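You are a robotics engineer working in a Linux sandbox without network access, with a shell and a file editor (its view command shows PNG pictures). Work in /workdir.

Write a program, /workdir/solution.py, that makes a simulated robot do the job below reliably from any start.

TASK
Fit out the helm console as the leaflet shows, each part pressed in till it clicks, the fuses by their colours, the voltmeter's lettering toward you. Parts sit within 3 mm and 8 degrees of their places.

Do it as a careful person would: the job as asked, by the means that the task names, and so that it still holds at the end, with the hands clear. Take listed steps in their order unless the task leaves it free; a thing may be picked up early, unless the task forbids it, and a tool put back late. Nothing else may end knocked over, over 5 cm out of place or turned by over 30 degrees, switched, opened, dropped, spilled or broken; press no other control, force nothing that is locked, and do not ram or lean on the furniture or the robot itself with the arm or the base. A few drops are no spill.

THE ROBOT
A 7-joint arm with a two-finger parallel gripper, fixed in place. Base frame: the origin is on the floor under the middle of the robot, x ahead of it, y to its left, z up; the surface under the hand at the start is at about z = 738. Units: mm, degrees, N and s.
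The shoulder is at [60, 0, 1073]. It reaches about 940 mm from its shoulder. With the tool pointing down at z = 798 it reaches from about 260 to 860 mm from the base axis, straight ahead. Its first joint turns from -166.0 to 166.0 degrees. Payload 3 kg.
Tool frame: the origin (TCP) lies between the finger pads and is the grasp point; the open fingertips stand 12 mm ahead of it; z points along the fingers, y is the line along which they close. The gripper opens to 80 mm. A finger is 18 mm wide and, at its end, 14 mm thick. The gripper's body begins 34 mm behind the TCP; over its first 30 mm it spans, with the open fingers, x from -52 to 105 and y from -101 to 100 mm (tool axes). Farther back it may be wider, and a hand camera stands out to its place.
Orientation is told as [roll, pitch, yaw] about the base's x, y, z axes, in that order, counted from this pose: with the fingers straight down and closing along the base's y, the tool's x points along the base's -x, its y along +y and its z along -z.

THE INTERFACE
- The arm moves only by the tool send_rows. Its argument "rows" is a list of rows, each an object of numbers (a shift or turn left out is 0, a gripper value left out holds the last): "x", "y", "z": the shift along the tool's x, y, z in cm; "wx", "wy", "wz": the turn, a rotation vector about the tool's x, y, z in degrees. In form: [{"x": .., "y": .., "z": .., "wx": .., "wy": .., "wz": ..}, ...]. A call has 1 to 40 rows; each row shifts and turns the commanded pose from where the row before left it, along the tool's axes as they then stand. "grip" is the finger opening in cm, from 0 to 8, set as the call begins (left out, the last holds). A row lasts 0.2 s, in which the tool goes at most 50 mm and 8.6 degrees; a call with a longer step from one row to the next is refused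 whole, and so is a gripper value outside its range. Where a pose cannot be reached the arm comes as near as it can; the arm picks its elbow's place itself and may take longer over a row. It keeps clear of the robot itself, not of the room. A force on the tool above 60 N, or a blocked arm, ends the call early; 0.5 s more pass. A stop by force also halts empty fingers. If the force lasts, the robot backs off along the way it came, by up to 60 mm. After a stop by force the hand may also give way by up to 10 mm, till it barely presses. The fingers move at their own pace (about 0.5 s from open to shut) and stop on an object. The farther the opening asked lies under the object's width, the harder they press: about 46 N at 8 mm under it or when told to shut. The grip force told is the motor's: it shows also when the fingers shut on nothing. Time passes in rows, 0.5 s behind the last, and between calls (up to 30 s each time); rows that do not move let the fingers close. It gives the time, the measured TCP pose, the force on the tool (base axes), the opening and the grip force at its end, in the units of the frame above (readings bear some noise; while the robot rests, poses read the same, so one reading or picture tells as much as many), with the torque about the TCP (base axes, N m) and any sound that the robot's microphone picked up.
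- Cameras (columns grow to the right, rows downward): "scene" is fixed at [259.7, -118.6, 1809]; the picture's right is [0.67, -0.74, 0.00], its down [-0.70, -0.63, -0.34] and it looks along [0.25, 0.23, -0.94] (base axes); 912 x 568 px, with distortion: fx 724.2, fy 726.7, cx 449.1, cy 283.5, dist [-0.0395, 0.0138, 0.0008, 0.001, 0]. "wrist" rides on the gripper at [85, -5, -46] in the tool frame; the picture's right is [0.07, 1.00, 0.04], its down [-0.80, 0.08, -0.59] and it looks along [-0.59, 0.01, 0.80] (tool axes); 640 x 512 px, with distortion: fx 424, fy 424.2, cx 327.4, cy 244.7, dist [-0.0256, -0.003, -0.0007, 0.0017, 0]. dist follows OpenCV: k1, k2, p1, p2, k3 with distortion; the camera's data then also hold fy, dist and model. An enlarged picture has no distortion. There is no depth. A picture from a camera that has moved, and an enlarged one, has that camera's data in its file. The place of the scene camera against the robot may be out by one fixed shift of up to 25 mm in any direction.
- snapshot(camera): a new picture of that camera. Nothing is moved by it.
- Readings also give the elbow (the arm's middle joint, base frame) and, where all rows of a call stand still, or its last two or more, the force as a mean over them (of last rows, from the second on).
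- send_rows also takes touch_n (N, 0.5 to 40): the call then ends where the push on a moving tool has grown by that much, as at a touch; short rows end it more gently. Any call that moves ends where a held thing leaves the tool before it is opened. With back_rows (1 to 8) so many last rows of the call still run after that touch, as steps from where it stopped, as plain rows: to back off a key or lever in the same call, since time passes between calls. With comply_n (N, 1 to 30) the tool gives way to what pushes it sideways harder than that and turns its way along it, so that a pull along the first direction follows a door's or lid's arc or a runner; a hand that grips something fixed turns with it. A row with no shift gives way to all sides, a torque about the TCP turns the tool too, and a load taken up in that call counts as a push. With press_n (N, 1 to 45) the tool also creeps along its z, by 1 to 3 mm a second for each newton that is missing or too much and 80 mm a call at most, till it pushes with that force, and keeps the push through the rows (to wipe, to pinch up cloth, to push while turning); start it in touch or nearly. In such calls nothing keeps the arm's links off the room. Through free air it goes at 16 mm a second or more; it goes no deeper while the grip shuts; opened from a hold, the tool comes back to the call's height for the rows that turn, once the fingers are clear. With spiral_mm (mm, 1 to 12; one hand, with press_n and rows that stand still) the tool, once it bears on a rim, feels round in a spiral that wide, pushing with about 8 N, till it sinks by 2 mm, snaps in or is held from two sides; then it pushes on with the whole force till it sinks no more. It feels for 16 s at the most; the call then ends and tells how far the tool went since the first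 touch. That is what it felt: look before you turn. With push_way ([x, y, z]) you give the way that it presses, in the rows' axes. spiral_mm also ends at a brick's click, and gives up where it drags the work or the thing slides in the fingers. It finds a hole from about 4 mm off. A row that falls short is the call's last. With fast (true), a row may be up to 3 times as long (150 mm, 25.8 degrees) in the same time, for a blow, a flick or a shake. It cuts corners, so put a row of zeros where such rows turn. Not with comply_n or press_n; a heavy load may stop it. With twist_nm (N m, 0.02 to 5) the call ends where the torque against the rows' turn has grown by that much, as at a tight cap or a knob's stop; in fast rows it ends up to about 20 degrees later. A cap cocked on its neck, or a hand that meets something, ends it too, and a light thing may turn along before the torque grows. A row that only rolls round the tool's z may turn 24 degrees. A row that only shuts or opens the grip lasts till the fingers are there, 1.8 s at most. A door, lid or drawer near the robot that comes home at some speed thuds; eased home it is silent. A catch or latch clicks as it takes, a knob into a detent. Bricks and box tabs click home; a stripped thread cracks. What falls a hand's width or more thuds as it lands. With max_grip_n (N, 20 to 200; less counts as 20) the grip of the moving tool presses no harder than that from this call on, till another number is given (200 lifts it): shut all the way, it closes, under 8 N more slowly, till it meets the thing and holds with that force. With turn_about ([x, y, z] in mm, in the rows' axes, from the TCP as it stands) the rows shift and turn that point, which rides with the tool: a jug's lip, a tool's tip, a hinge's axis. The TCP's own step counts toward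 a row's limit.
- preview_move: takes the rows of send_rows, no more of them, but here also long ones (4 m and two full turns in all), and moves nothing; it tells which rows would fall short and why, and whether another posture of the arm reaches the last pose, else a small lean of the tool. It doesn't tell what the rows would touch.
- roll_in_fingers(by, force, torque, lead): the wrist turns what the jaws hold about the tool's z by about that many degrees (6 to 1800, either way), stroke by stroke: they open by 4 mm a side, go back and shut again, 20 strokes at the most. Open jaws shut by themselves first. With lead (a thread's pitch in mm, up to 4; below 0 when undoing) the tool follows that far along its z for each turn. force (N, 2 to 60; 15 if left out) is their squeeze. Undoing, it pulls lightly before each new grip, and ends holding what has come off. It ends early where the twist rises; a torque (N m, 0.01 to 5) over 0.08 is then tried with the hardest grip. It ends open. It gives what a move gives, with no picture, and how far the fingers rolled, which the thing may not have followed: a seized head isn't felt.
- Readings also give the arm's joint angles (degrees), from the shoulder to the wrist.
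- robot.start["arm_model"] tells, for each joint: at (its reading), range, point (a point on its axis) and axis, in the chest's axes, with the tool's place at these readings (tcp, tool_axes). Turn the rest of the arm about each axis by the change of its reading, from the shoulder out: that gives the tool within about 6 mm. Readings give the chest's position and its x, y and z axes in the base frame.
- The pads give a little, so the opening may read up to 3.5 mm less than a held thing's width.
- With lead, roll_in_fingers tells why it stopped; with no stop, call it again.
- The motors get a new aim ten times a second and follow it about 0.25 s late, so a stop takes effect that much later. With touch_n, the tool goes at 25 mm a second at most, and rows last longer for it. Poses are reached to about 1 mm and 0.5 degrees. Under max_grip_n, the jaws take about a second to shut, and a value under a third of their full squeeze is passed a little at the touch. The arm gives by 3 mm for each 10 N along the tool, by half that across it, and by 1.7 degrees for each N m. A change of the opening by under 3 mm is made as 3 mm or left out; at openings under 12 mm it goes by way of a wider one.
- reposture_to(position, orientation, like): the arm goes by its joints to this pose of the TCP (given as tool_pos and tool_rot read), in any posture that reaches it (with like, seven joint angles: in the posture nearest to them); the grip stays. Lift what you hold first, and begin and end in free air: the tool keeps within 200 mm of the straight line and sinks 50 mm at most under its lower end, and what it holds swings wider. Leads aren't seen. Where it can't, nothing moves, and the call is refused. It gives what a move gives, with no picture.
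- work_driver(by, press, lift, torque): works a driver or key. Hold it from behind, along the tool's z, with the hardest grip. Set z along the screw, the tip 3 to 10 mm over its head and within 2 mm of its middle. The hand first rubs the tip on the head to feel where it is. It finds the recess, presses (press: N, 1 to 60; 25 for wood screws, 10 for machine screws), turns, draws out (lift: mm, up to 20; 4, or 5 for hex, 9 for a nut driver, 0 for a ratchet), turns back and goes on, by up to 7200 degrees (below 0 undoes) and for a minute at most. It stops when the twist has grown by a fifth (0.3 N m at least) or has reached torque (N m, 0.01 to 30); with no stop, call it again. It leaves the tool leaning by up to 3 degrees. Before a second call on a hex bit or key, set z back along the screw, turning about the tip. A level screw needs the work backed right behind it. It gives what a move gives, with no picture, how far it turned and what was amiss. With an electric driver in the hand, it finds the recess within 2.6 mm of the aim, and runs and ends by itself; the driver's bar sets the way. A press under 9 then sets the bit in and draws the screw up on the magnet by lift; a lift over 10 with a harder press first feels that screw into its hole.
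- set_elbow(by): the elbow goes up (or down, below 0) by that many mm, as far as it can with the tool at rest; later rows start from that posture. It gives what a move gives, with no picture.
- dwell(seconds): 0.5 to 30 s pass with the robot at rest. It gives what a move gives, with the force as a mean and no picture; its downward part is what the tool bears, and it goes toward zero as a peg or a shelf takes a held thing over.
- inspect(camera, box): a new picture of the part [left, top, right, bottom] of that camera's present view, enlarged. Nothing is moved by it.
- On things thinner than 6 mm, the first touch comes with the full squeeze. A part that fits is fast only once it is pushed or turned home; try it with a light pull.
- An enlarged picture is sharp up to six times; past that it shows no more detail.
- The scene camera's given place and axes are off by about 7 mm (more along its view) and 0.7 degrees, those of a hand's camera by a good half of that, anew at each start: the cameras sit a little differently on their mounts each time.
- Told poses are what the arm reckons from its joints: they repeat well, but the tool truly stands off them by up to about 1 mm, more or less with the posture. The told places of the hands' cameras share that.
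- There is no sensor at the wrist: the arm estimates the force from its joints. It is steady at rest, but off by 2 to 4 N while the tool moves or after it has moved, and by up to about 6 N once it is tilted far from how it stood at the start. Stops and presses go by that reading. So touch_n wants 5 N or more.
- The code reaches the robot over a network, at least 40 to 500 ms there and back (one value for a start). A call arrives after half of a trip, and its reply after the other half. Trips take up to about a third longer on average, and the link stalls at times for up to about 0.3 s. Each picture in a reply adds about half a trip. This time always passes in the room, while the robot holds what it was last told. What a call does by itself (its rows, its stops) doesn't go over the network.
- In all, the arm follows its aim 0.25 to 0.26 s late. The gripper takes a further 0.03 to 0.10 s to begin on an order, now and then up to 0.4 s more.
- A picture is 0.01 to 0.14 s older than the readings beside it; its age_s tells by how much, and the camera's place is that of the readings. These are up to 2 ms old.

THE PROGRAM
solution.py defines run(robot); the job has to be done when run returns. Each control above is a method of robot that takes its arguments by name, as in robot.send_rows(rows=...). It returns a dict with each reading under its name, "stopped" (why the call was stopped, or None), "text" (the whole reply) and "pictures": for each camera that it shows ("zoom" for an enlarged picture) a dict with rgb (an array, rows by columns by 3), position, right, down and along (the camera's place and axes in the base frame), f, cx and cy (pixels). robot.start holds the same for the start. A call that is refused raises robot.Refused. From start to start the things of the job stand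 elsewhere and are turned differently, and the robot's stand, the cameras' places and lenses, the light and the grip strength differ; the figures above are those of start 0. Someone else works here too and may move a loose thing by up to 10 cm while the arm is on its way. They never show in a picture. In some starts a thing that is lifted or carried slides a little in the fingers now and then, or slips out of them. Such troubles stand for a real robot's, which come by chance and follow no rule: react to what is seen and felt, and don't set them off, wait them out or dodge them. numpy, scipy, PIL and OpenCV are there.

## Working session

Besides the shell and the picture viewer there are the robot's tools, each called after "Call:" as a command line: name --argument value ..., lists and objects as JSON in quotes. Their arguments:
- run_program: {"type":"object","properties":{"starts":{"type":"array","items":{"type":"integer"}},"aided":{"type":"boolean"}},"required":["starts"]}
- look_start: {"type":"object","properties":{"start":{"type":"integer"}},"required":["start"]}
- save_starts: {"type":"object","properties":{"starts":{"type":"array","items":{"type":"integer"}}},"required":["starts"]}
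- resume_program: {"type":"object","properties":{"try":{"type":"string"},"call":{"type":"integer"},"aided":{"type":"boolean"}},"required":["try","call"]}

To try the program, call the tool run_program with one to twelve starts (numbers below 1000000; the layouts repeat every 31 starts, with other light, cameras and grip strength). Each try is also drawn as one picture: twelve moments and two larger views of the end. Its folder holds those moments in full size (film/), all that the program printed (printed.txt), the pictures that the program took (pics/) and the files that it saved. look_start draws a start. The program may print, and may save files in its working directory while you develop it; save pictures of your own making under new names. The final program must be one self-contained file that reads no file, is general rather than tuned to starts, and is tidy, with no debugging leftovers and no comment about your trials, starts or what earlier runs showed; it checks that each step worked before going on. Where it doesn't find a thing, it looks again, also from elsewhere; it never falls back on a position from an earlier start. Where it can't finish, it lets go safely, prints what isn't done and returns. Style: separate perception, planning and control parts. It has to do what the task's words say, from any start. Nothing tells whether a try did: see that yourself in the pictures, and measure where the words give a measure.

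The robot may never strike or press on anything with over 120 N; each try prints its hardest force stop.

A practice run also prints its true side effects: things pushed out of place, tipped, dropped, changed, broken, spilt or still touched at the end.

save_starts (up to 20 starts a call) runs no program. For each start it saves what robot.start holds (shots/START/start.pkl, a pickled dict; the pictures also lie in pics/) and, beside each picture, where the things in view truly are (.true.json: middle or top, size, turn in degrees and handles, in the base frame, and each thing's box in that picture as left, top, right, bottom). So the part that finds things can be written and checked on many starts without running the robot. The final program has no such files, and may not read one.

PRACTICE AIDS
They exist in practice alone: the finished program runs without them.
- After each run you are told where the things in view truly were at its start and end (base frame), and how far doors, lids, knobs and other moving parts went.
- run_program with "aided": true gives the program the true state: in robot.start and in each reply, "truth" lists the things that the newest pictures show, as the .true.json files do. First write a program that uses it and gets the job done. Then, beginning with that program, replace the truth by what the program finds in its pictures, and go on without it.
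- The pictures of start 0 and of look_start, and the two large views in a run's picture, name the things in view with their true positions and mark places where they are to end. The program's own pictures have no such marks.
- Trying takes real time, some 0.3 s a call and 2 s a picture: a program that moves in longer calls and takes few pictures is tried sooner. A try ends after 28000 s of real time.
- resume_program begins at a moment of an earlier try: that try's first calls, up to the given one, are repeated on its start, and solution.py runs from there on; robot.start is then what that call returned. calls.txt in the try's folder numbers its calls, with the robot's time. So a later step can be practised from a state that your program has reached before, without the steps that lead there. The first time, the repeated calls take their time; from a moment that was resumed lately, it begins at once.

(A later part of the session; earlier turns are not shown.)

```bash
cd /workdir && cat src/d_things.py
```

```text
from c_vision import *  # BUILD-DROP


# ======================================================================================
# Perception: the table and what lies on it
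# ======================================================================================

def tint_and_light(rgb):
    logs = np.log(rgb + 8.0)
    return logs - logs.mean(-1, keepdims=True), logs.mean(-1)


def grown(mask, *radii):
    """A mask grown (or shrunk, below 0) by each radius in turn."""
    mask = mask.astype(np.uint8)
    for radius in radii:
        size = 2 * int(round(abs(radius))) + 1
        kernel = cv2.getStructuringElement(cv2.MORPH_ELLIPSE, (size, size))
        mask = (cv2.dilate if radius > 0 else cv2.erode)(mask, kernel)
    return mask > 0


class Palette:
    """Tells colours apart, given how the grey panel and the table look in this light."""

    HUES = {'red': (2, -0.6, -1.4), 'yellow': (1.2, 0.8, -2), 'green': (-1.4, 1.9, -0.5),
            'blue': (-1, 0, 1)}

    def __init__(self, view, console, shape):
        plan = Plan(view, console, (-230, -170), (230, 170), 2)
        tint, light = tint_and_light(plan.rgb)
        covered = plan.outline(shape, console)
        panel = plan.seen & covered & (light > np.median(light[plan.seen & covered]))
        self.grey = np.median(tint[panel], axis=0)
        self.table = np.median(tint[plan.seen & ~covered], axis=0) - self.grey

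    def _split(self, rgb):
        """Tint, its part along the table's tint, the size of its other part, and light."""
        tint, light = tint_and_light(rgb)
        tint = tint - self.grey
        along = tint @ unit(self.table)
        return tint, along, np.linalg.norm(tint - along[..., None] * unit(self.table), axis=-1), light

    def bare(self, plan):
        """The cells of a plan that show the table, in light or in shade."""
        tint, along, across, light = self._split(cv2.GaussianBlur(plan.rgb, (0, 0), 0.5 / plan.step))
        usual = np.linalg.norm(self.table)
        bare = plan.seen & (along > 0.55 * usual) & (along < usual + 0.22) & (across < 0.13)
        looks = np.dstack([tint, light])
        window = (int(70 / plan.step),) * 2
        for _ in range(2):
            sure = grown(bare, -2 / plan.step)
            if not sure.any():
                return sure
            around = ((cv2.blur(looks * sure[..., None], window) + 0.02 * np.median(looks[sure], 0))
                      / (cv2.blur(1.0 * sure, window) + 0.02)[..., None])
            allowed = 0.025 + 0.25 * np.linalg.norm(around[..., :3], axis=2)
            bare = (plan.seen & (np.linalg.norm(tint - around[..., :3], axis=2) < allowed)
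                    & (light > around[..., 3] - 0.65) & (light < around[..., 3] + 0.4))
        return bare

    def strength(self, rgb):
        """How far pixels are from every blend of grey and the table's tint."""
        _, along, across, _ = self._split(rgb)
        beyond = np.maximum(-along, along - np.linalg.norm(self.table))
        return np.hypot(across, np.maximum(beyond, 0)) * (rgb.max(-1) > 55)

    def is_coloured(self, rgb, share):
        return len(rgb) > 0 and np.mean(self.strength(rgb) > 0.2) > share

    def colour(self, rgb):
        """The name of the strongest colour among some pixels."""
        strength = self.strength(rgb)
        hue = np.median(self._split(rgb[strength >= np.quantile(strength, 0.75)])[0], axis=0)
        return max(self.HUES, key=lambda name: unit(self.HUES[name]) @ hue)

    def paint(self, rgb, choices):
        """Which of its possible colours a part has, from pixels that show nothing else."""
        if len(choices) == 1 or not len(rgb):
            return choices[-1]
        if 'black' not in choices:
            return self.colour(rgb)
        return 'red' if np.mean(self._split(rgb)[0] @ (1, -1, 0) > 0.6) > 0.07 else 'black'


class Room:
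    """The table's edges, the walls behind them and the leaflet, measured about the console."""

    WALL_GAP = 15

    def __init__(self, views, table, palette):
        plans = [Plan(view, table, (-800, -420), (700, 560), 2) for view in views]
        bare = grown(np.any([palette.bare(plan) for plan in plans], axis=0), -4, 4)
        xs, ys = plans[0].places[0, :, 0], plans[0].places[:, 0, 1]
        self.table = table
        self.low = -np.array([self._edge(-xs[::-1], bare.mean(0)[::-1], 580),
                              self._edge(-ys[::-1], bare.mean(1)[::-1])])
        self.high = np.array([self._edge(xs, bare.mean(0)),
                              self._edge(ys, bare[:, np.abs(xs) > 280].mean(1))])
        walls = [block(400, 3000, -500, 1200, (self.high[0] + self.WALL_GAP + 200, 0)),
                 block(3000, 400, -500, 1200, (0, self.high[1] + 200)),
                 block(400, 3000, -500, 200, (self.low[0] - 200, 0))]
        leaflet, (width, height) = self._find_leaflet(views), LEAFLET_SIZE
        self.boxes = [box_around(wall, table) for wall in walls] + [
            box_around(block(width, 300, 0, height, (0, 149)), leaflet @ LEAFLET_LEAN, 3)]
        stand = [apply(LEAFLET_LEAN, block(width + 10, 8, -3, height + 4)),
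                 rectangle(width + 10, 1, 0, (0, 0.6 * height))]
        self.blockers = [(Shape([np.vstack(stand)]), leaflet)]

    @staticmethod
    def _edge(places, share, beyond=180):
        """The place where the share of bare table drops most."""
        drop = -ndimage.gaussian_filter1d(share, 2, order=1)
        return places[np.where(places > beyond, drop, -1).argmax()]

    def _find_leaflet(self, views):
        view = max(views, key=lambda v: v.pose[:3, 2] @ self.table[:3, 1])
        fits = [fit_pose(view, LEAFLET, self.table @ shift(x, y, 0), (30, 30, 0, 0, 0, 10),
                         (20, 14, 10, 7, 5, 3, 2))
                for x in range(-200, 201, 25) for y in range(140, int(self.high[1]) - 130, 30)]
        return max(fits, key=lambda fit: fit[1])[0]

    def holds(self, points, margin):
        """Which points are over the table, at least margin from its edges."""
        places = apply(inverse(self.table), points)[..., :2]
        return np.all((places > self.low + margin) & (places < self.high - margin), axis=-1)


def blobs(plan, palette):
    """Masks of the things that stand out from the table; mere shade has no sharp edge."""
    cell = 1 / plan.step
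    other = grown(plan.seen & ~palette.bare(plan), 1.5 * cell, -1.5 * cell)
    labels, count = ndimage.label(grown(ndimage.binary_fill_holes(other), -cell, cell))
    logs = np.log(plan.rgb + 8)
    jump = cv2.morphologyEx(logs, cv2.MORPH_GRADIENT, np.ones((2 * round(cell) + 1,) * 2)).max(2)
    sharp = (jump > 0.17) & grown(plan.seen, -3 * cell)
    areas = np.bincount(labels.ravel(), minlength=count + 1) * plan.step ** 2
    edges = np.bincount(labels[sharp], minlength=count + 1) * plan.step ** 2
    return [labels == k for k in range(1, count + 1) if areas[k] > 60 and edges[k] > 25]


SURE = 1.5      # a thing with this score needs no second look


@dataclass(eq=False)
class Thing:
    """Something on the table or on the console; kind is None if it is not of the kit."""
    kind: Kind
    shape: Shape
    pose: np.ndarray
    colour: str = None
    score: float = 0.0      # how well its shape fitted, up to 2
    holder: 'Thing' = None
    sight: float = 0.0      # how good the picture was in which it was examined

    @property
    def middle(self):
        return apply(self.pose, self.shape.middle)

    @property
    def points(self):
        return apply(self.pose, self.shape.points)

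    def is_like(self, other):
        """Whether both are the same part of the kit, lying alike in the same place."""
        return (self.kind and self.kind.holds and (self.kind, self.colour) == (other.kind, other.colour)
                and KDTree(other.points).query(self.points)[0].max() < 3)


def overlap(a, b):
    return np.count_nonzero(a & b) / max(np.count_nonzero(a | b), 1)


def centroid(mask):
    moments = cv2.moments(mask.view(np.uint8))
    return np.array([moments['m10'], moments['m01']]) / max(moments['m00'], 1)


def likely_poses(plan, mask, kind):
    """The resting poses in which a kind of part would best cover a blob: (overlap, pose)."""
    middle, area = centroid(mask), np.count_nonzero(mask)
    found = []
    for rest in kind.rests:
        period = 360 if abs(rest[2, 2]) < 0.99 else 360 // (kind.spins or 360)
        place, tried = plan.low + middle * plan.step, []
        for yaw in range(0, period, 5 if kind.shape.radius > 50 else 12):
            for _ in range(3 if not tried else 2):
                pose = plan.frame @ shift(place, 0) @ turn(Z, yaw) @ rest
                covered = plan.outline(kind.shape, pose) & plan.seen
                place = place + (middle - centroid(covered)) * plan.step * covered.any()
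            tried.append((overlap(covered, mask), pose))
            if not 0.45 < np.count_nonzero(covered) / area < 3:
                break
        found += [now for before, now, after
                  in zip(tried[-1:] + tried, tried, tried[1:] + tried[:1])
                  if now[0] >= max(before[0], after[0]) - 0.01]
    return sorted(found, key=lambda f: -f[0])


ON_TABLE = np.array([6, 6, 0.05, 0.05, 0.05, 15])


def fit_on_table(view, shape, pose):
    """Refines the place and the turn of a thing that rests on the table."""
    if shape.radius < 50:
        return fit_pose(view, shape, pose, ON_TABLE, (3, 2, 1.2, 0.7), count=180)
    pose = fit_pose(view, shape, pose, ON_TABLE, (7, 5, 3))[0]
    fits = [fit_pose(view, shape, pose @ shift(slide, 0, 0), ON_TABLE, (4, 2, 1.2, 0.7))
            for slide in (0, -6, 6, -12, 12, -18, 18)]      # long sides tell nothing of the ends
    return max(fits, key=lambda fit: fit[1])


def fit_in_hand(view, shape, pose, tool, usual=0.0):
    """Refines the pose of a held part, which can only slide and turn between the pads.

    If it has moved, or agrees with the picture much less than usual, it is also sought farther
    along the fingers and lower down.
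    """
    def fit(way=Z, slide=0.0, spin=0.0):
        start = tool @ shift(slide * way) @ turn(Y, spin) @ inverse(tool) @ pose
        found, agreement = fit_pose(view, shape, start, (0.2, 0.15, 0.2, 0.15, 0.6, 0.15),
                                    (2, 1.5, 1, 0.7, 0.5, 0.5), tool[:3, :3], 500, tool[:3, 3])
        drift = apart(tool, found @ inverse(start) @ tool)[0]
        return agreement - 0.01 * (slide + abs(spin)) - 0.06 * drift, drift, found, agreement

    best = _, drift, _, agreement = fit()
    if usual and (drift > 1 or agreement < usual - 0.15):
        ways = (Z, unit(-tool[2, :3] * (1, 0, 1)))
        others = itertools.starmap(fit, itertools.product(ways, range(0, 13, 2), (0, -7, 7, -14, 14)))
        best = max(best, *others, key=lambda found: found[0])
    return best[2:]


def identify(plan, mask, palette, kinds):
    """The part of the kit that best explains a blob, or None."""
    coloured, hue = palette.is_coloured(plan.rgb[mask], 0.12), palette.colour(plan.rgb[mask])
    guesses = []
    for kind in kinds:
        plain = any(colour not in palette.HUES for colour in kind.colours)
        suits = hue in kind.colours if coloured else plain
        if plain or hue in kind.colours:
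            doubt = 0.25 * (not suits) - 0.1 * ('clear' in kind.colours)
            guesses += [(cover - doubt, doubt, kind, pose)
                        for cover, pose in likely_poses(plan, mask, kind)[:24]]
    best, least = None, max([0.75] + [guess[0] for guess in guesses]) - 0.25
    for promise, doubt, kind, pose in sorted(guesses, key=lambda guess: -guess[0]):
        if promise > least + (0.15 if best and best.score > 1.6 else 0):
            pose, agreement = fit_on_table(plan.view, kind.shape, pose)
            outline = plan.outline(kind.shape, pose)
            hidden = 1 - overlap(outline, outline & plan.seen)
            doubt += 0.6 * hidden + (0.3 if 'clear' in kind.colours else 0.1) * (pose[2, 2] < -0.9)
            score = agreement + overlap(outline & plan.seen, mask) - doubt
            if score > (best.score if best else 1.25):
                colour = palette.paint(plan.rgb[grown(outline & plan.seen, -2)], kind.colours)
                best = Thing(kind, kind.shape, pose, colour, score)
    return best


def fuses_in_card(view, card, palette, kind, scale):
    """The fuses that stand in the slots of their card."""
    for slot in CARD_SLOTS:
        pose = (shift(card.middle) @ turn(Z, heading(card.pose[:3, 0]))
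                @ shift(np.array(slot) * scale - card.shape.middle))
        plan = Plan(view, pose, (-25, -25), (25, 25), 0.5)
        rgb = plan.rgb[plan.outline(Shape(kind.shape.solids[:2]), pose) & plan.seen]
        if palette.is_coloured(rgb, 0.25):
            yield Thing(kind, kind.shape, pose, palette.colour(rgb), SURE, card)


class Bench:
    """What is known of the console, the room and the things on the table."""

    def __init__(self, console, scale, views):
        self.console, self.scale, self.shape = console, scale, CONSOLE.scaled(scale)
        self.feet = FEET.scaled(scale)
        self.kinds = {kind.name: kind.scaled(scale) for kind in KINDS}
        self.table = console @ shift(0, 0, -PANEL[2] * scale)
        self.palette = Palette(views[0], console, self.shape)
        self.room = Room(views, self.table, self.palette)
        self.loose = []
        marks = apply(console, scale * np.mean(COLOUR_MARKS, axis=1))
        seen = np.array([view.shows(marks) for view in views])
        rgb = np.vstack([view.sample(view.project(marks)[None]) for view in views])
        colours = [self.palette.colour(rgb[seen[:, k], k]) for k in range(len(marks))]
        self.steps = leaflet_steps(self.kinds, scale, colours)

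    @property
    def table_z(self):
        return self.table[2, 3]

    @property
    def seats(self):
        return [seat for step in self.steps for seat in step]

    @property
    def fitted(self):
        return [seat.part for seat in self.seats if seat.part]

    def fixtures(self):
        """Shape and pose of all that stands fixed on the table."""
        return ([(self.shape, self.console), (self.feet, self.console)] + self.room.blockers
                + [(thing.shape, thing.pose) for thing in self.fitted])

    def table_plan(self, view, middle, radius, step):
        """A plan of the open table about a point."""
        view.blockers += self.fixtures()
        plan = Plan(view, shift(middle[:2], self.table_z), (-radius,) * 2, (radius,) * 2, step)
        plan.seen = grown(plan.seen & self.room.holds(plan.to_space(plan.places), 3), -1.5 / step)
        return plan

    def update(self, view, enlarge):
        """Forgets the things that a picture shows to be gone, and adds those that are new.

        enlarge(point, radius) gives an enlarged picture from the same place.
        """
        reach = 1.15 * (view.eye[2] - self.table_z)
        ahead = (view.on_level(view.centre, self.table_z) - view.eye) * (1, 1, 0)
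        middle = view.eye + unit(ahead) * min(np.linalg.norm(ahead), reach / 2)
        plan = self.table_plan(view, middle, min(260, reach), 1)
        plan.seen &= np.linalg.norm((plan.to_space(plan.places) - view.eye)[..., :2], axis=2) < reach
        plan.seen[[0, -1]] = plan.seen[:, [0, -1]] = False
        masks = blobs(plan, self.palette)
        taken = np.any(masks + [~plan.seen], axis=0)
        known = np.zeros_like(taken)
        for thing in list(self.loose):
            outline = plan.outline(thing.shape, thing.pose)
            if not outline.any():
                continue
            inside = not (outline[[0, -1]].any() or outline[:, [0, -1]].any())
            opaque = thing.kind and thing.colour != 'clear'
            doubtful = inside and taken[outline].mean() < (0.7 if opaque else 0.15)
            if doubtful and not (thing.kind and self.confirm(thing, enlarge)):
                self.loose.remove(thing)
            elif thing.score >= SURE or thing.sight > 0.87 * self._sight(plan, outline):
                known |= outline
        for mask in masks:
            if np.count_nonzero(grown(mask & ~grown(known, 4), -2, 2)) > max(50, 0.2 * mask.sum()):
                self._examine(plan, mask, enlarge)

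    def confirm(self, thing, enlarge):
        """Looks closely at a known thing and corrects its pose; false if it is seen to be gone."""
        view = enlarge(thing.middle, thing.shape.radius + 6)
        view.blockers += self.fixtures() + [(other.shape, other.pose) for other in self.loose
                                            if other.kind and other is not thing]
        if EdgeMatch(view, thing.shape, thing.pose, 1, 100).share_shown < 0.35:
            return True
        pose, agreement = fit_on_table(view, thing.shape, thing.pose)
        if agreement > 0.5:
            thing.pose = pose
        return agreement > 0.5

    @staticmethod
    def _sight(plan, mask):
        """How well a blob is seen: the nearer, the steeper and the less hidden, the better."""
        point = plan.to_space(plan.places[mask].mean(0))
        rim = grown(np.pad(mask, 5), 5) & ~np.pad(mask, 5)
        openness = max(0, np.pad(plan.seen, 5)[rim].mean() - 0.5) * 2
        return plan.view.pixels_per_mm(point) * unit(plan.view.eye - point)[2] ** 2 * openness

    def _examine(self, plan, mask, enlarge):
        places, sight = plan.places[mask].astype(np.float32), self._sight(plan, mask)
        middle, radius = cv2.minEnclosingCircle(places)
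        middle, found = plan.to_space(np.array(middle)), []
        if sight and radius < 110:
            view = enlarge(middle, radius + 14)
            found = self.recognise(view, middle, radius + 14)
            if found and view.shows(found[0].points).mean() < 0.9:
                found[0].score, sight = min(found[0].score, SURE - 0.05), 0.6 * sight
        if not found:
            at, size, yaw = cv2.minAreaRect(places)
            found = [Thing(None, Shape([block(*np.add(size, 1), 0, min(max(size), 45))]),
                           plan.frame @ shift(at, 0) @ turn(Z, yaw))]
        for thing in found:
            thing.sight = sight
            self.add(thing)

    def recognise(self, view, middle, radius):
        """The things of the kit that an enlarged picture shows at a point."""
        plan = self.table_plan(view, middle, radius, max(0.5, radius / 90))
        inner = np.linalg.norm(plan.places, axis=2) < radius - 14
        mask = max(blobs(plan, self.palette), key=lambda m: np.sum(m & inner), default=None)
        thing = mask is not None and identify(plan, mask, self.palette, self.kinds.values())
        if not thing:
            return []
        if thing.kind.name == 'fuse card' and abs(thing.pose[2, 2]) > 0.9:
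            return [thing, *fuses_in_card(view, thing, self.palette, self.kinds['fuse'], self.scale)]
        return [thing]

    def add(self, thing):
        """Enters a thing in place of what was thought to be there."""
        def clashes(a, b):
            place = apply(inverse(a.pose), (*b.middle[:2], a.middle[2]))
            return np.all((place > a.shape.low - 2) & (place < a.shape.high + 2))

        rivals = [other for other in self.loose if other is not thing.holder
                  and (clashes(thing, other) or clashes(other, thing))]
        if len(rivals) == 1 and thing.is_like(rivals[0]):
            rivals[0].score, rivals[0].sight = max(thing.score, rivals[0].score), thing.sight
        elif thing.kind or not any(other.kind for other in rivals):
            self.loose = [other for other in self.loose if other not in rivals] + [thing]

    def parts_for(self, seat):
        """The loose parts that suit a seat; doubtful ones only if there is no other."""
        parts = [thing for thing in self.loose if seat.takes(thing)]
        return [thing for thing in parts if thing.score >= SURE] or parts

    def is_short_of(self, seat):
        """Whether fewer parts like this seat's are known than are still needed."""
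        needed = sum(seat.takes(other) and not other.part for other in self.seats)
        return sum(map(seat.takes, self.loose)) < needed
```

```bash
cd /workdir && cat src/e_planning.py
```

```text
from d_things import *  # BUILD-DROP


# ======================================================================================
# Planning: the robot's body, what is in its way, and its postures
# ======================================================================================

TOOL_DOWN = pose_of(np.diag([-1.0, 1.0, -1.0]))
FINGERTIP, FULL_GAP = 12.0, 80.0
PAD = np.array([(-9, -6), (9, -6), (9, FINGERTIP), (-9, FINGERTIP)])     # its corners' x and z


def skin(front, back, spacing):
    """Points on the front and the sides of a body between two rectangles."""
    sizes = [np.linalg.norm(d) for d in (back[1] - back[0], back[3] - back[0], back[0] - front[0])]
    u, v, w = np.meshgrid(*(np.linspace(0, 1, int(s / spacing) + 2) for s in sizes))
    outer = (u % 1 == 0) | (v % 1 == 0) | (w == 0)
    u, v, w = u[outer, None], v[outer, None], w[outer, None]
    ends = [r[0] + u * (r[1] - r[0]) + v * (r[3] - r[0]) for r in (front, back)]
    return ends[0] + w * (ends[1] - ends[0])


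def box_skin(shape, spacing):
    """Points on the box around a shape."""
    size = shape.high - shape.low
    return skin(*(rectangle(*size[:2], end[2]) for end in (shape.low, shape.high)), spacing)


def finger_ends(gap):
    return [(rectangle(18, 14, FINGERTIP, (0, side * (gap / 2 + 7))),
             rectangle(21, 26, -34, (0, side * (gap / 2 + 13)))) for side in (-1, 1)]


@functools.lru_cache(maxsize=None)
def finger_points(gap):
    return np.vstack([skin(*ends, 5) for ends in finger_ends(gap)])


def finger_shape(gap):
    """The fingers as they hide things from the hand's camera."""
    fingers = [np.vstack(ends) for ends in finger_ends(gap)]
    return Shape([f + 1.2 * np.sign(f - f.mean(0)) for f in fingers])


HAND_POINTS = np.vstack([
    skin(rectangle(39, 196, -34), rectangle(63, 206, -92), 11),
    skin(rectangle(21, 36, -44.5, (-41.5, 0)), rectangle(21, 36, -81, (-41.5, 0)), 9),
    apply(shift(84.3, 0, -55.3) @ turn(Y, -34),
          skin(rectangle(25, 25, 0), rectangle(25, 25, -25), 7))])


class Obstacles:
    """Boxes above a table."""

    def __init__(self, table_z, boxes):
        self.table_z = table_z
        self.backs = np.array([inverse(pose) for pose, _ in boxes]).reshape(-1, 4, 4)
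        self.halves = np.array([half for _, half in boxes]).reshape(-1, 3)

    def _distances(self, points, which):
        backs = self.backs[which]
        local = points @ backs[:, :3, :3].transpose(0, 2, 1) + backs[:, None, :3, 3]
        beyond = np.abs(local) - self.halves[which, None]
        return np.linalg.norm(np.maximum(beyond, 0), axis=2) + np.minimum(beyond.max(2), 0)

    def gap(self, points, radii=0.0, cap=30.0):
        """The least distance of points or balls from the boxes, up to cap."""
        middle = points.mean(0, keepdims=True)
        span = np.max(np.linalg.norm(points - middle, axis=1) + radii)
        near = self._distances(middle, slice(None))[:, 0] < span + cap
        return (self._distances(points, near) - radii).min(initial=cap)

    def hand_gap(self, tool, opening):
        """The hand's distance from the boxes; only the fingers may touch the table."""
        body, fingers = apply(tool, HAND_POINTS), apply(tool, finger_points(round(opening)))
        if min(body[:, 2].min() - 1, fingers[:, 2].min() + 0.5) < self.table_z:
            return -1.0
        return min(self.gap(fingers), self.gap(body))

    def swept_gap(self, tool, opening, offset, least):
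        """The hand's least distance on a straight shift; it stops at the first one under least."""
        gap = np.inf
        for share in np.linspace(0, 1, int(np.linalg.norm(offset) / 15) + 2):
            gap = min(gap, self.hand_gap(shift(share * offset) @ tool, opening))
            if gap < least:
                break
        return gap

    @classmethod
    def of(cls, bench, without=None):
        """All that stands on the bench and around it."""
        fixed = [(bench.shape, bench.console), (bench.feet, bench.console)]
        things = [(t.shape, t.pose) for t in bench.loose + bench.fitted if t is not without]
        return cls(bench.table_z, bench.room.boxes + [
            box_around(solid, pose) for shape, pose in fixed + things for solid in shape.solids])


class ArmModel:
    """The arm's kinematics and springiness, and balls that cover its links."""

    JOINT_GIVE = np.array([0.45] * 4 + [1.7] * 3) * 1e-6      # radians per N mm
    TOOL_GIVE = np.array([0.17, 0.17, 0.32])                  # mm per N

    def __init__(self, start):
        model = start['arm_model']
        chest = pose_of(np.array(start['chest axes']).T, start['chest position'])
        self.zero = np.array(model['at'])
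        self.low, self.high = np.array(model['range']).T
        self.points = apply(chest, model['point'])
        self.axes = unit(model['axis']) @ chest[:3, :3].T
        self.tool = reading_pose(start)
        self.shoulder = self.points[0]
        self.crosses = np.cross(np.eye(3), self.axes[:, None])
        (_, shoulder, upper, elbow, wrist, _, flange), axes = self.points, self.axes
        balls = [(2, shoulder + k * (upper - shoulder), 70) for k in (0.6, 1.0)]
        balls += [(2, elbow + k * axes[3], 68) for k in (-55, 55)]
        balls += [(3, wrist - k * axes[4], 64) for k in (384, 310, 235)]
        balls += [(4, wrist - back * axes[4] + out * axes[5], radius) for back, out, radius
                  in ((190, 45, 55), (130, 80, 42), (65, 85, 44), (0, 75, 57), (0, 0, 57))]
        balls += [(5, flange - k * axes[6], 53) for k in (75, 110, 145)]
        balls += [(6, apply(self.tool, at), radius) for at, radius
                  in (((0, 0, -135), 47), ((-43, -43, -122), 28), ((0, 85, -110), 22))]
        self.links, self.centres, self.radii = (np.array(column) for column in zip(*balls))
        self.barred = []        # postures to which no way was found

    def is_barred(self, joints):
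        return any(np.abs(joints - other).max() < 6 for other in self.barred)

    def frames(self, joints):
        """The links' motions since the start, for rows of joint angles: (rows, 7, 4, 4)."""
        a = np.radians(np.atleast_2d(joints) - self.zero)[..., None, None]
        frames = np.tile(np.eye(4), a.shape)
        frames[..., :3, :3] += (np.sin(a) * self.crosses
                                + (1 - np.cos(a)) * (self.crosses @ self.crosses))
        frames[..., :3, 3] = self.points - (frames[..., :3, :3] @ self.points[..., None])[..., 0]
        for k in range(1, 7):
            frames[:, k] = frames[:, k - 1] @ frames[:, k]
        return frames

    def tool_poses(self, joints):
        return self.frames(joints)[:, 6] @ self.tool

    def balls(self, joints):
        frames = self.frames(joints)[:, self.links]
        return (frames[..., :3, :3] @ self.centres[..., None])[..., 0] + frames[..., :3, 3]

    def effects(self, frames):
        """The tool's shift and turn for a radian of each joint: (rows, 7, 6)."""
        axes = (frames[..., :3, :3] @ self.axes[..., None])[..., 0]
        points = (frames[..., :3, :3] @ self.points[..., None])[..., 0] + frames[..., :3, 3]
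        return np.dstack([np.cross(axes, (frames[:, 6:] @ self.tool)[..., :3, 3] - points), axes])

    def give(self, joints, way):
        """How the tool shifts and turns for each newton that pushes it along a way."""
        frames = self.frames(joints)
        effects, axes = self.effects(frames)[0], (frames[0, 6] @ self.tool)[:3, :3]
        six = (effects[:, :3] @ way * self.JOINT_GIVE) @ effects
        return np.hstack([six[:3] + axes @ (way @ axes * self.TOOL_GIVE), np.degrees(six[3:])])

    def solve(self, tool, seeds):
        """Joint angles near each seed that give a tool pose; only valid rows are returned."""
        joints = np.array(seeds, float, ndmin=2)
        ease = np.array([1, 1, 0.05, 1, 1, 1, 4])
        for _ in range(30):
            frames = self.frames(joints)
            now = frames[:, 6] @ self.tool
            spin = Rotation.from_matrix(tool[:3, :3] @ now[:, :3, :3].transpose(0, 2, 1))
            error = np.hstack([(tool[:3, 3] - now[:, :3, 3]) / 300, spin.as_rotvec()])
            reached = np.linalg.norm(error, axis=1) < 1e-3
            if reached.all():
                break
            effect = self.effects(frames) / (300, 300, 300, 1, 1, 1)
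            eased = effect * ease[:, None]
            step = np.degrees(eased @ np.linalg.solve(
                effect.transpose(0, 2, 1) @ eased + 1e-3 * np.eye(6), error[..., None]))[..., 0]
            joints += step / np.maximum(1, np.abs(step[:, :6]).max(1, keepdims=True) / 20)
            joints[:, 3] = np.maximum(joints[:, 3], 33)         # short of the stretched elbow
        joints = (joints - self.low + 10) % 360 + self.low - 10
        return joints[reached & np.all((joints > self.low + 4) & (joints < self.high - 4), axis=1)]

    def strain(self, joints):
        """How awkward postures are: near their limits, stretched or twisted."""
        joints = np.atleast_2d(joints)
        room = np.minimum(joints - self.low, self.high - joints)
        return (np.sum(np.maximum(0, 1 - room / 18) ** 2, axis=1) * 3
                + np.maximum(0, (60 - joints[:, 3]) / 18) ** 2
                + (joints[:, 2] / 50) ** 2 + (joints[:, 4] / 110) ** 4)

    def postures(self, tool):
        """The elbow-up postures for a tool pose, easiest first."""
        bearing = heading(apply(tool, (0, 0, -200)) - self.shoulder)
        joints = self.solve(tool, [(bearing - 0.8 * swivel, 30, swivel, 105, roll, 45, -45)
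                                   for swivel in (0, -25, 25, -50, 50) for roll in (-40, 40)])
        joints = joints[(joints[:, 1] > -35) & (np.abs(joints[:, 2]) < 70)
                        & (np.abs(joints[:, 4]) < 140)]
        return joints[np.argsort(self.strain(joints))]


def reading_pose(reading):
    spin = Rotation.from_euler('xyz', reading['tool_rot'], degrees=True).as_matrix()
    return pose_of(spin, reading['tool_pos']) @ TOOL_DOWN


class Motion:
    """Finds postures and routes that keep the arm off the obstacles."""

    ARM_MARGIN = 10

    def __init__(self, model, obstacles):
        self.model, self.obstacles = model, obstacles

    def arm_is_clear(self, joints):
        centres, radii = self.model.balls(joints)[0], self.model.radii
        forearm = self.model.links > 3
        from_column = np.linalg.norm((centres - self.model.shoulder)[:, :2], axis=1) - radii
        return (self.obstacles.gap(centres, radii) > self.ARM_MARGIN
                and np.min(centres[:, 2] - radii) > self.obstacles.table_z + self.ARM_MARGIN
                and from_column[forearm].min() > 130 and not self.model.is_barred(joints))

    def follow(self, joints, tool):
        """The posture that a short straight move to a tool pose leads to, or None."""
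        found = self.model.solve(tool, joints)
        if len(found) and np.abs(found[0] - joints).max() < 50 and self.arm_is_clear(found[0]):
            return found[0]
        return None

    def posture(self, tool, offset=(0, 0, 0)):
        """A clear posture at an offset from a tool pose, from which the arm can go on to it.

        Gives the posture and its strain, or None.
        """
        for joints in self.model.postures(tool):
            if self.arm_is_clear(joints):
                above = self.follow(joints, shift(offset) @ tool)
                if above is not None:
                    return above, self.model.strain([joints, above]).max()
        return None

    def clearance(self, joints, opening, load):
        """How far the arm, the hand and its load are from everything."""
        hand = np.vstack([HAND_POINTS[::3], finger_points(round(opening))[::5], load])
        points = apply(self.model.tool_poses(joints)[0], hand)
        return min(self.obstacles.gap(points), points[:, 2].min() - self.obstacles.table_z,
                   self.obstacles.gap(self.model.balls(joints)[0], self.model.radii) + 8)

    def leg_is_clear(self, start, end, opening, load):
        needed = min(16, self.clearance(start, opening, load) - 0.5,
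                     max(self.clearance(end, opening, load) - 0.5, 1))
        steps = np.linspace(start, end, int(np.abs(end - start).max() / 2.5) + 3)
        return all(self.clearance(joints, opening, load) >= needed for joints in steps[1:])

    def _raised(self, joints):
        """Postures with the tool lifted straight up, or up and towards the robot."""
        tool = self.model.tool_poses(joints)[0]
        inward = unit((self.model.shoulder - tool[:3, 3]) * (1, 1, 0))
        for way in (Z, Z + 0.7 * inward):
            found = joints
            for height in (45, 90, 150, 240):
                found = self.follow(found, shift(height * way) @ tool)
                if found is None:
                    break
                yield found

    def _hubs(self, start, goal):
        """Postures with the tool pointing down near the robot, where it has room to turn."""
        foot = shift(self.model.shoulder[:2], self.obstacles.table_z)
        for reach, height in ((450, 150), (400, 330)):
            for hub in self.model.postures(foot @ shift(reach, 0, height) @ TOOL_DOWN)[:1]:
                for first, last in itertools.product(np.linspace(start, goal, 3), repeat=2):
                    yield np.hstack([first[0], hub[1:6], last[6]])

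    def route(self, start, goal, opening, load):
        """Postures to pass through on the way to the goal, or None; load is in tool axes."""
        if self.leg_is_clear(start, goal, opening, load):
            return [goal]
        vias = [via for via in (*self._raised(start), *self._raised(goal), *self._hubs(start, goal))
                if self.clearance(via, opening, load) > 8]
        stops = np.array([start, goal, *vias])
        lengths = np.linalg.norm((stops[:, None] - stops) * (1, 1, 1, 1, 0.5, 0.5, 0.3), axis=2) + 15
        is_clear = functools.cache(lambda a, b: self.leg_is_clear(stops[a], stops[b], opening, load))
        while (onward := dijkstra(lengths, indices=1, return_predecessors=True)[1])[0] >= 0:
            path = [0]
            while path[-1] != 1 and is_clear(path[-1], onward[path[-1]]):
                path.append(onward[path[-1]])
            if path[-1] == 1:
                return list(stops[path[1:]])
            lengths[onward[path[-1]], path[-1]] = np.inf
        return None

    def viewpoints(self, camera, target, distance, lean=Z, spin=0.0):
        """Postures from which the hand's camera faces a target, best first.

        The camera is wanted in the direction lean from the target, and turned by spin from the
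        arm's own plane.
        """
        bearing = heading(target - self.model.shoulder)
        options = []
        for tilt, side, yaw in itertools.product((0, 10, 20, 30, 42), (0, -50, 50), (0, -35, 35)):
            way = apply(turn(apply(turn(Z, bearing + side), Y), -tilt), unit(lean))
            right = unit(np.cross(way, apply(turn(Z, bearing + spin + yaw), X)))
            eye = pose_of(np.column_stack([right, np.cross(right, way), -way]),
                          target + distance * way)
            if tilt or not side:
                options.append((tilt + abs(side) / 12 + abs(yaw) / 4, eye @ inverse(camera)))
        for _, tool in sorted(options, key=lambda option: option[0]):
            found = self.obstacles.hand_gap(tool, FULL_GAP) > 20 and self.posture(tool)
            if found and found[1] < 2:
                yield found[0]
```

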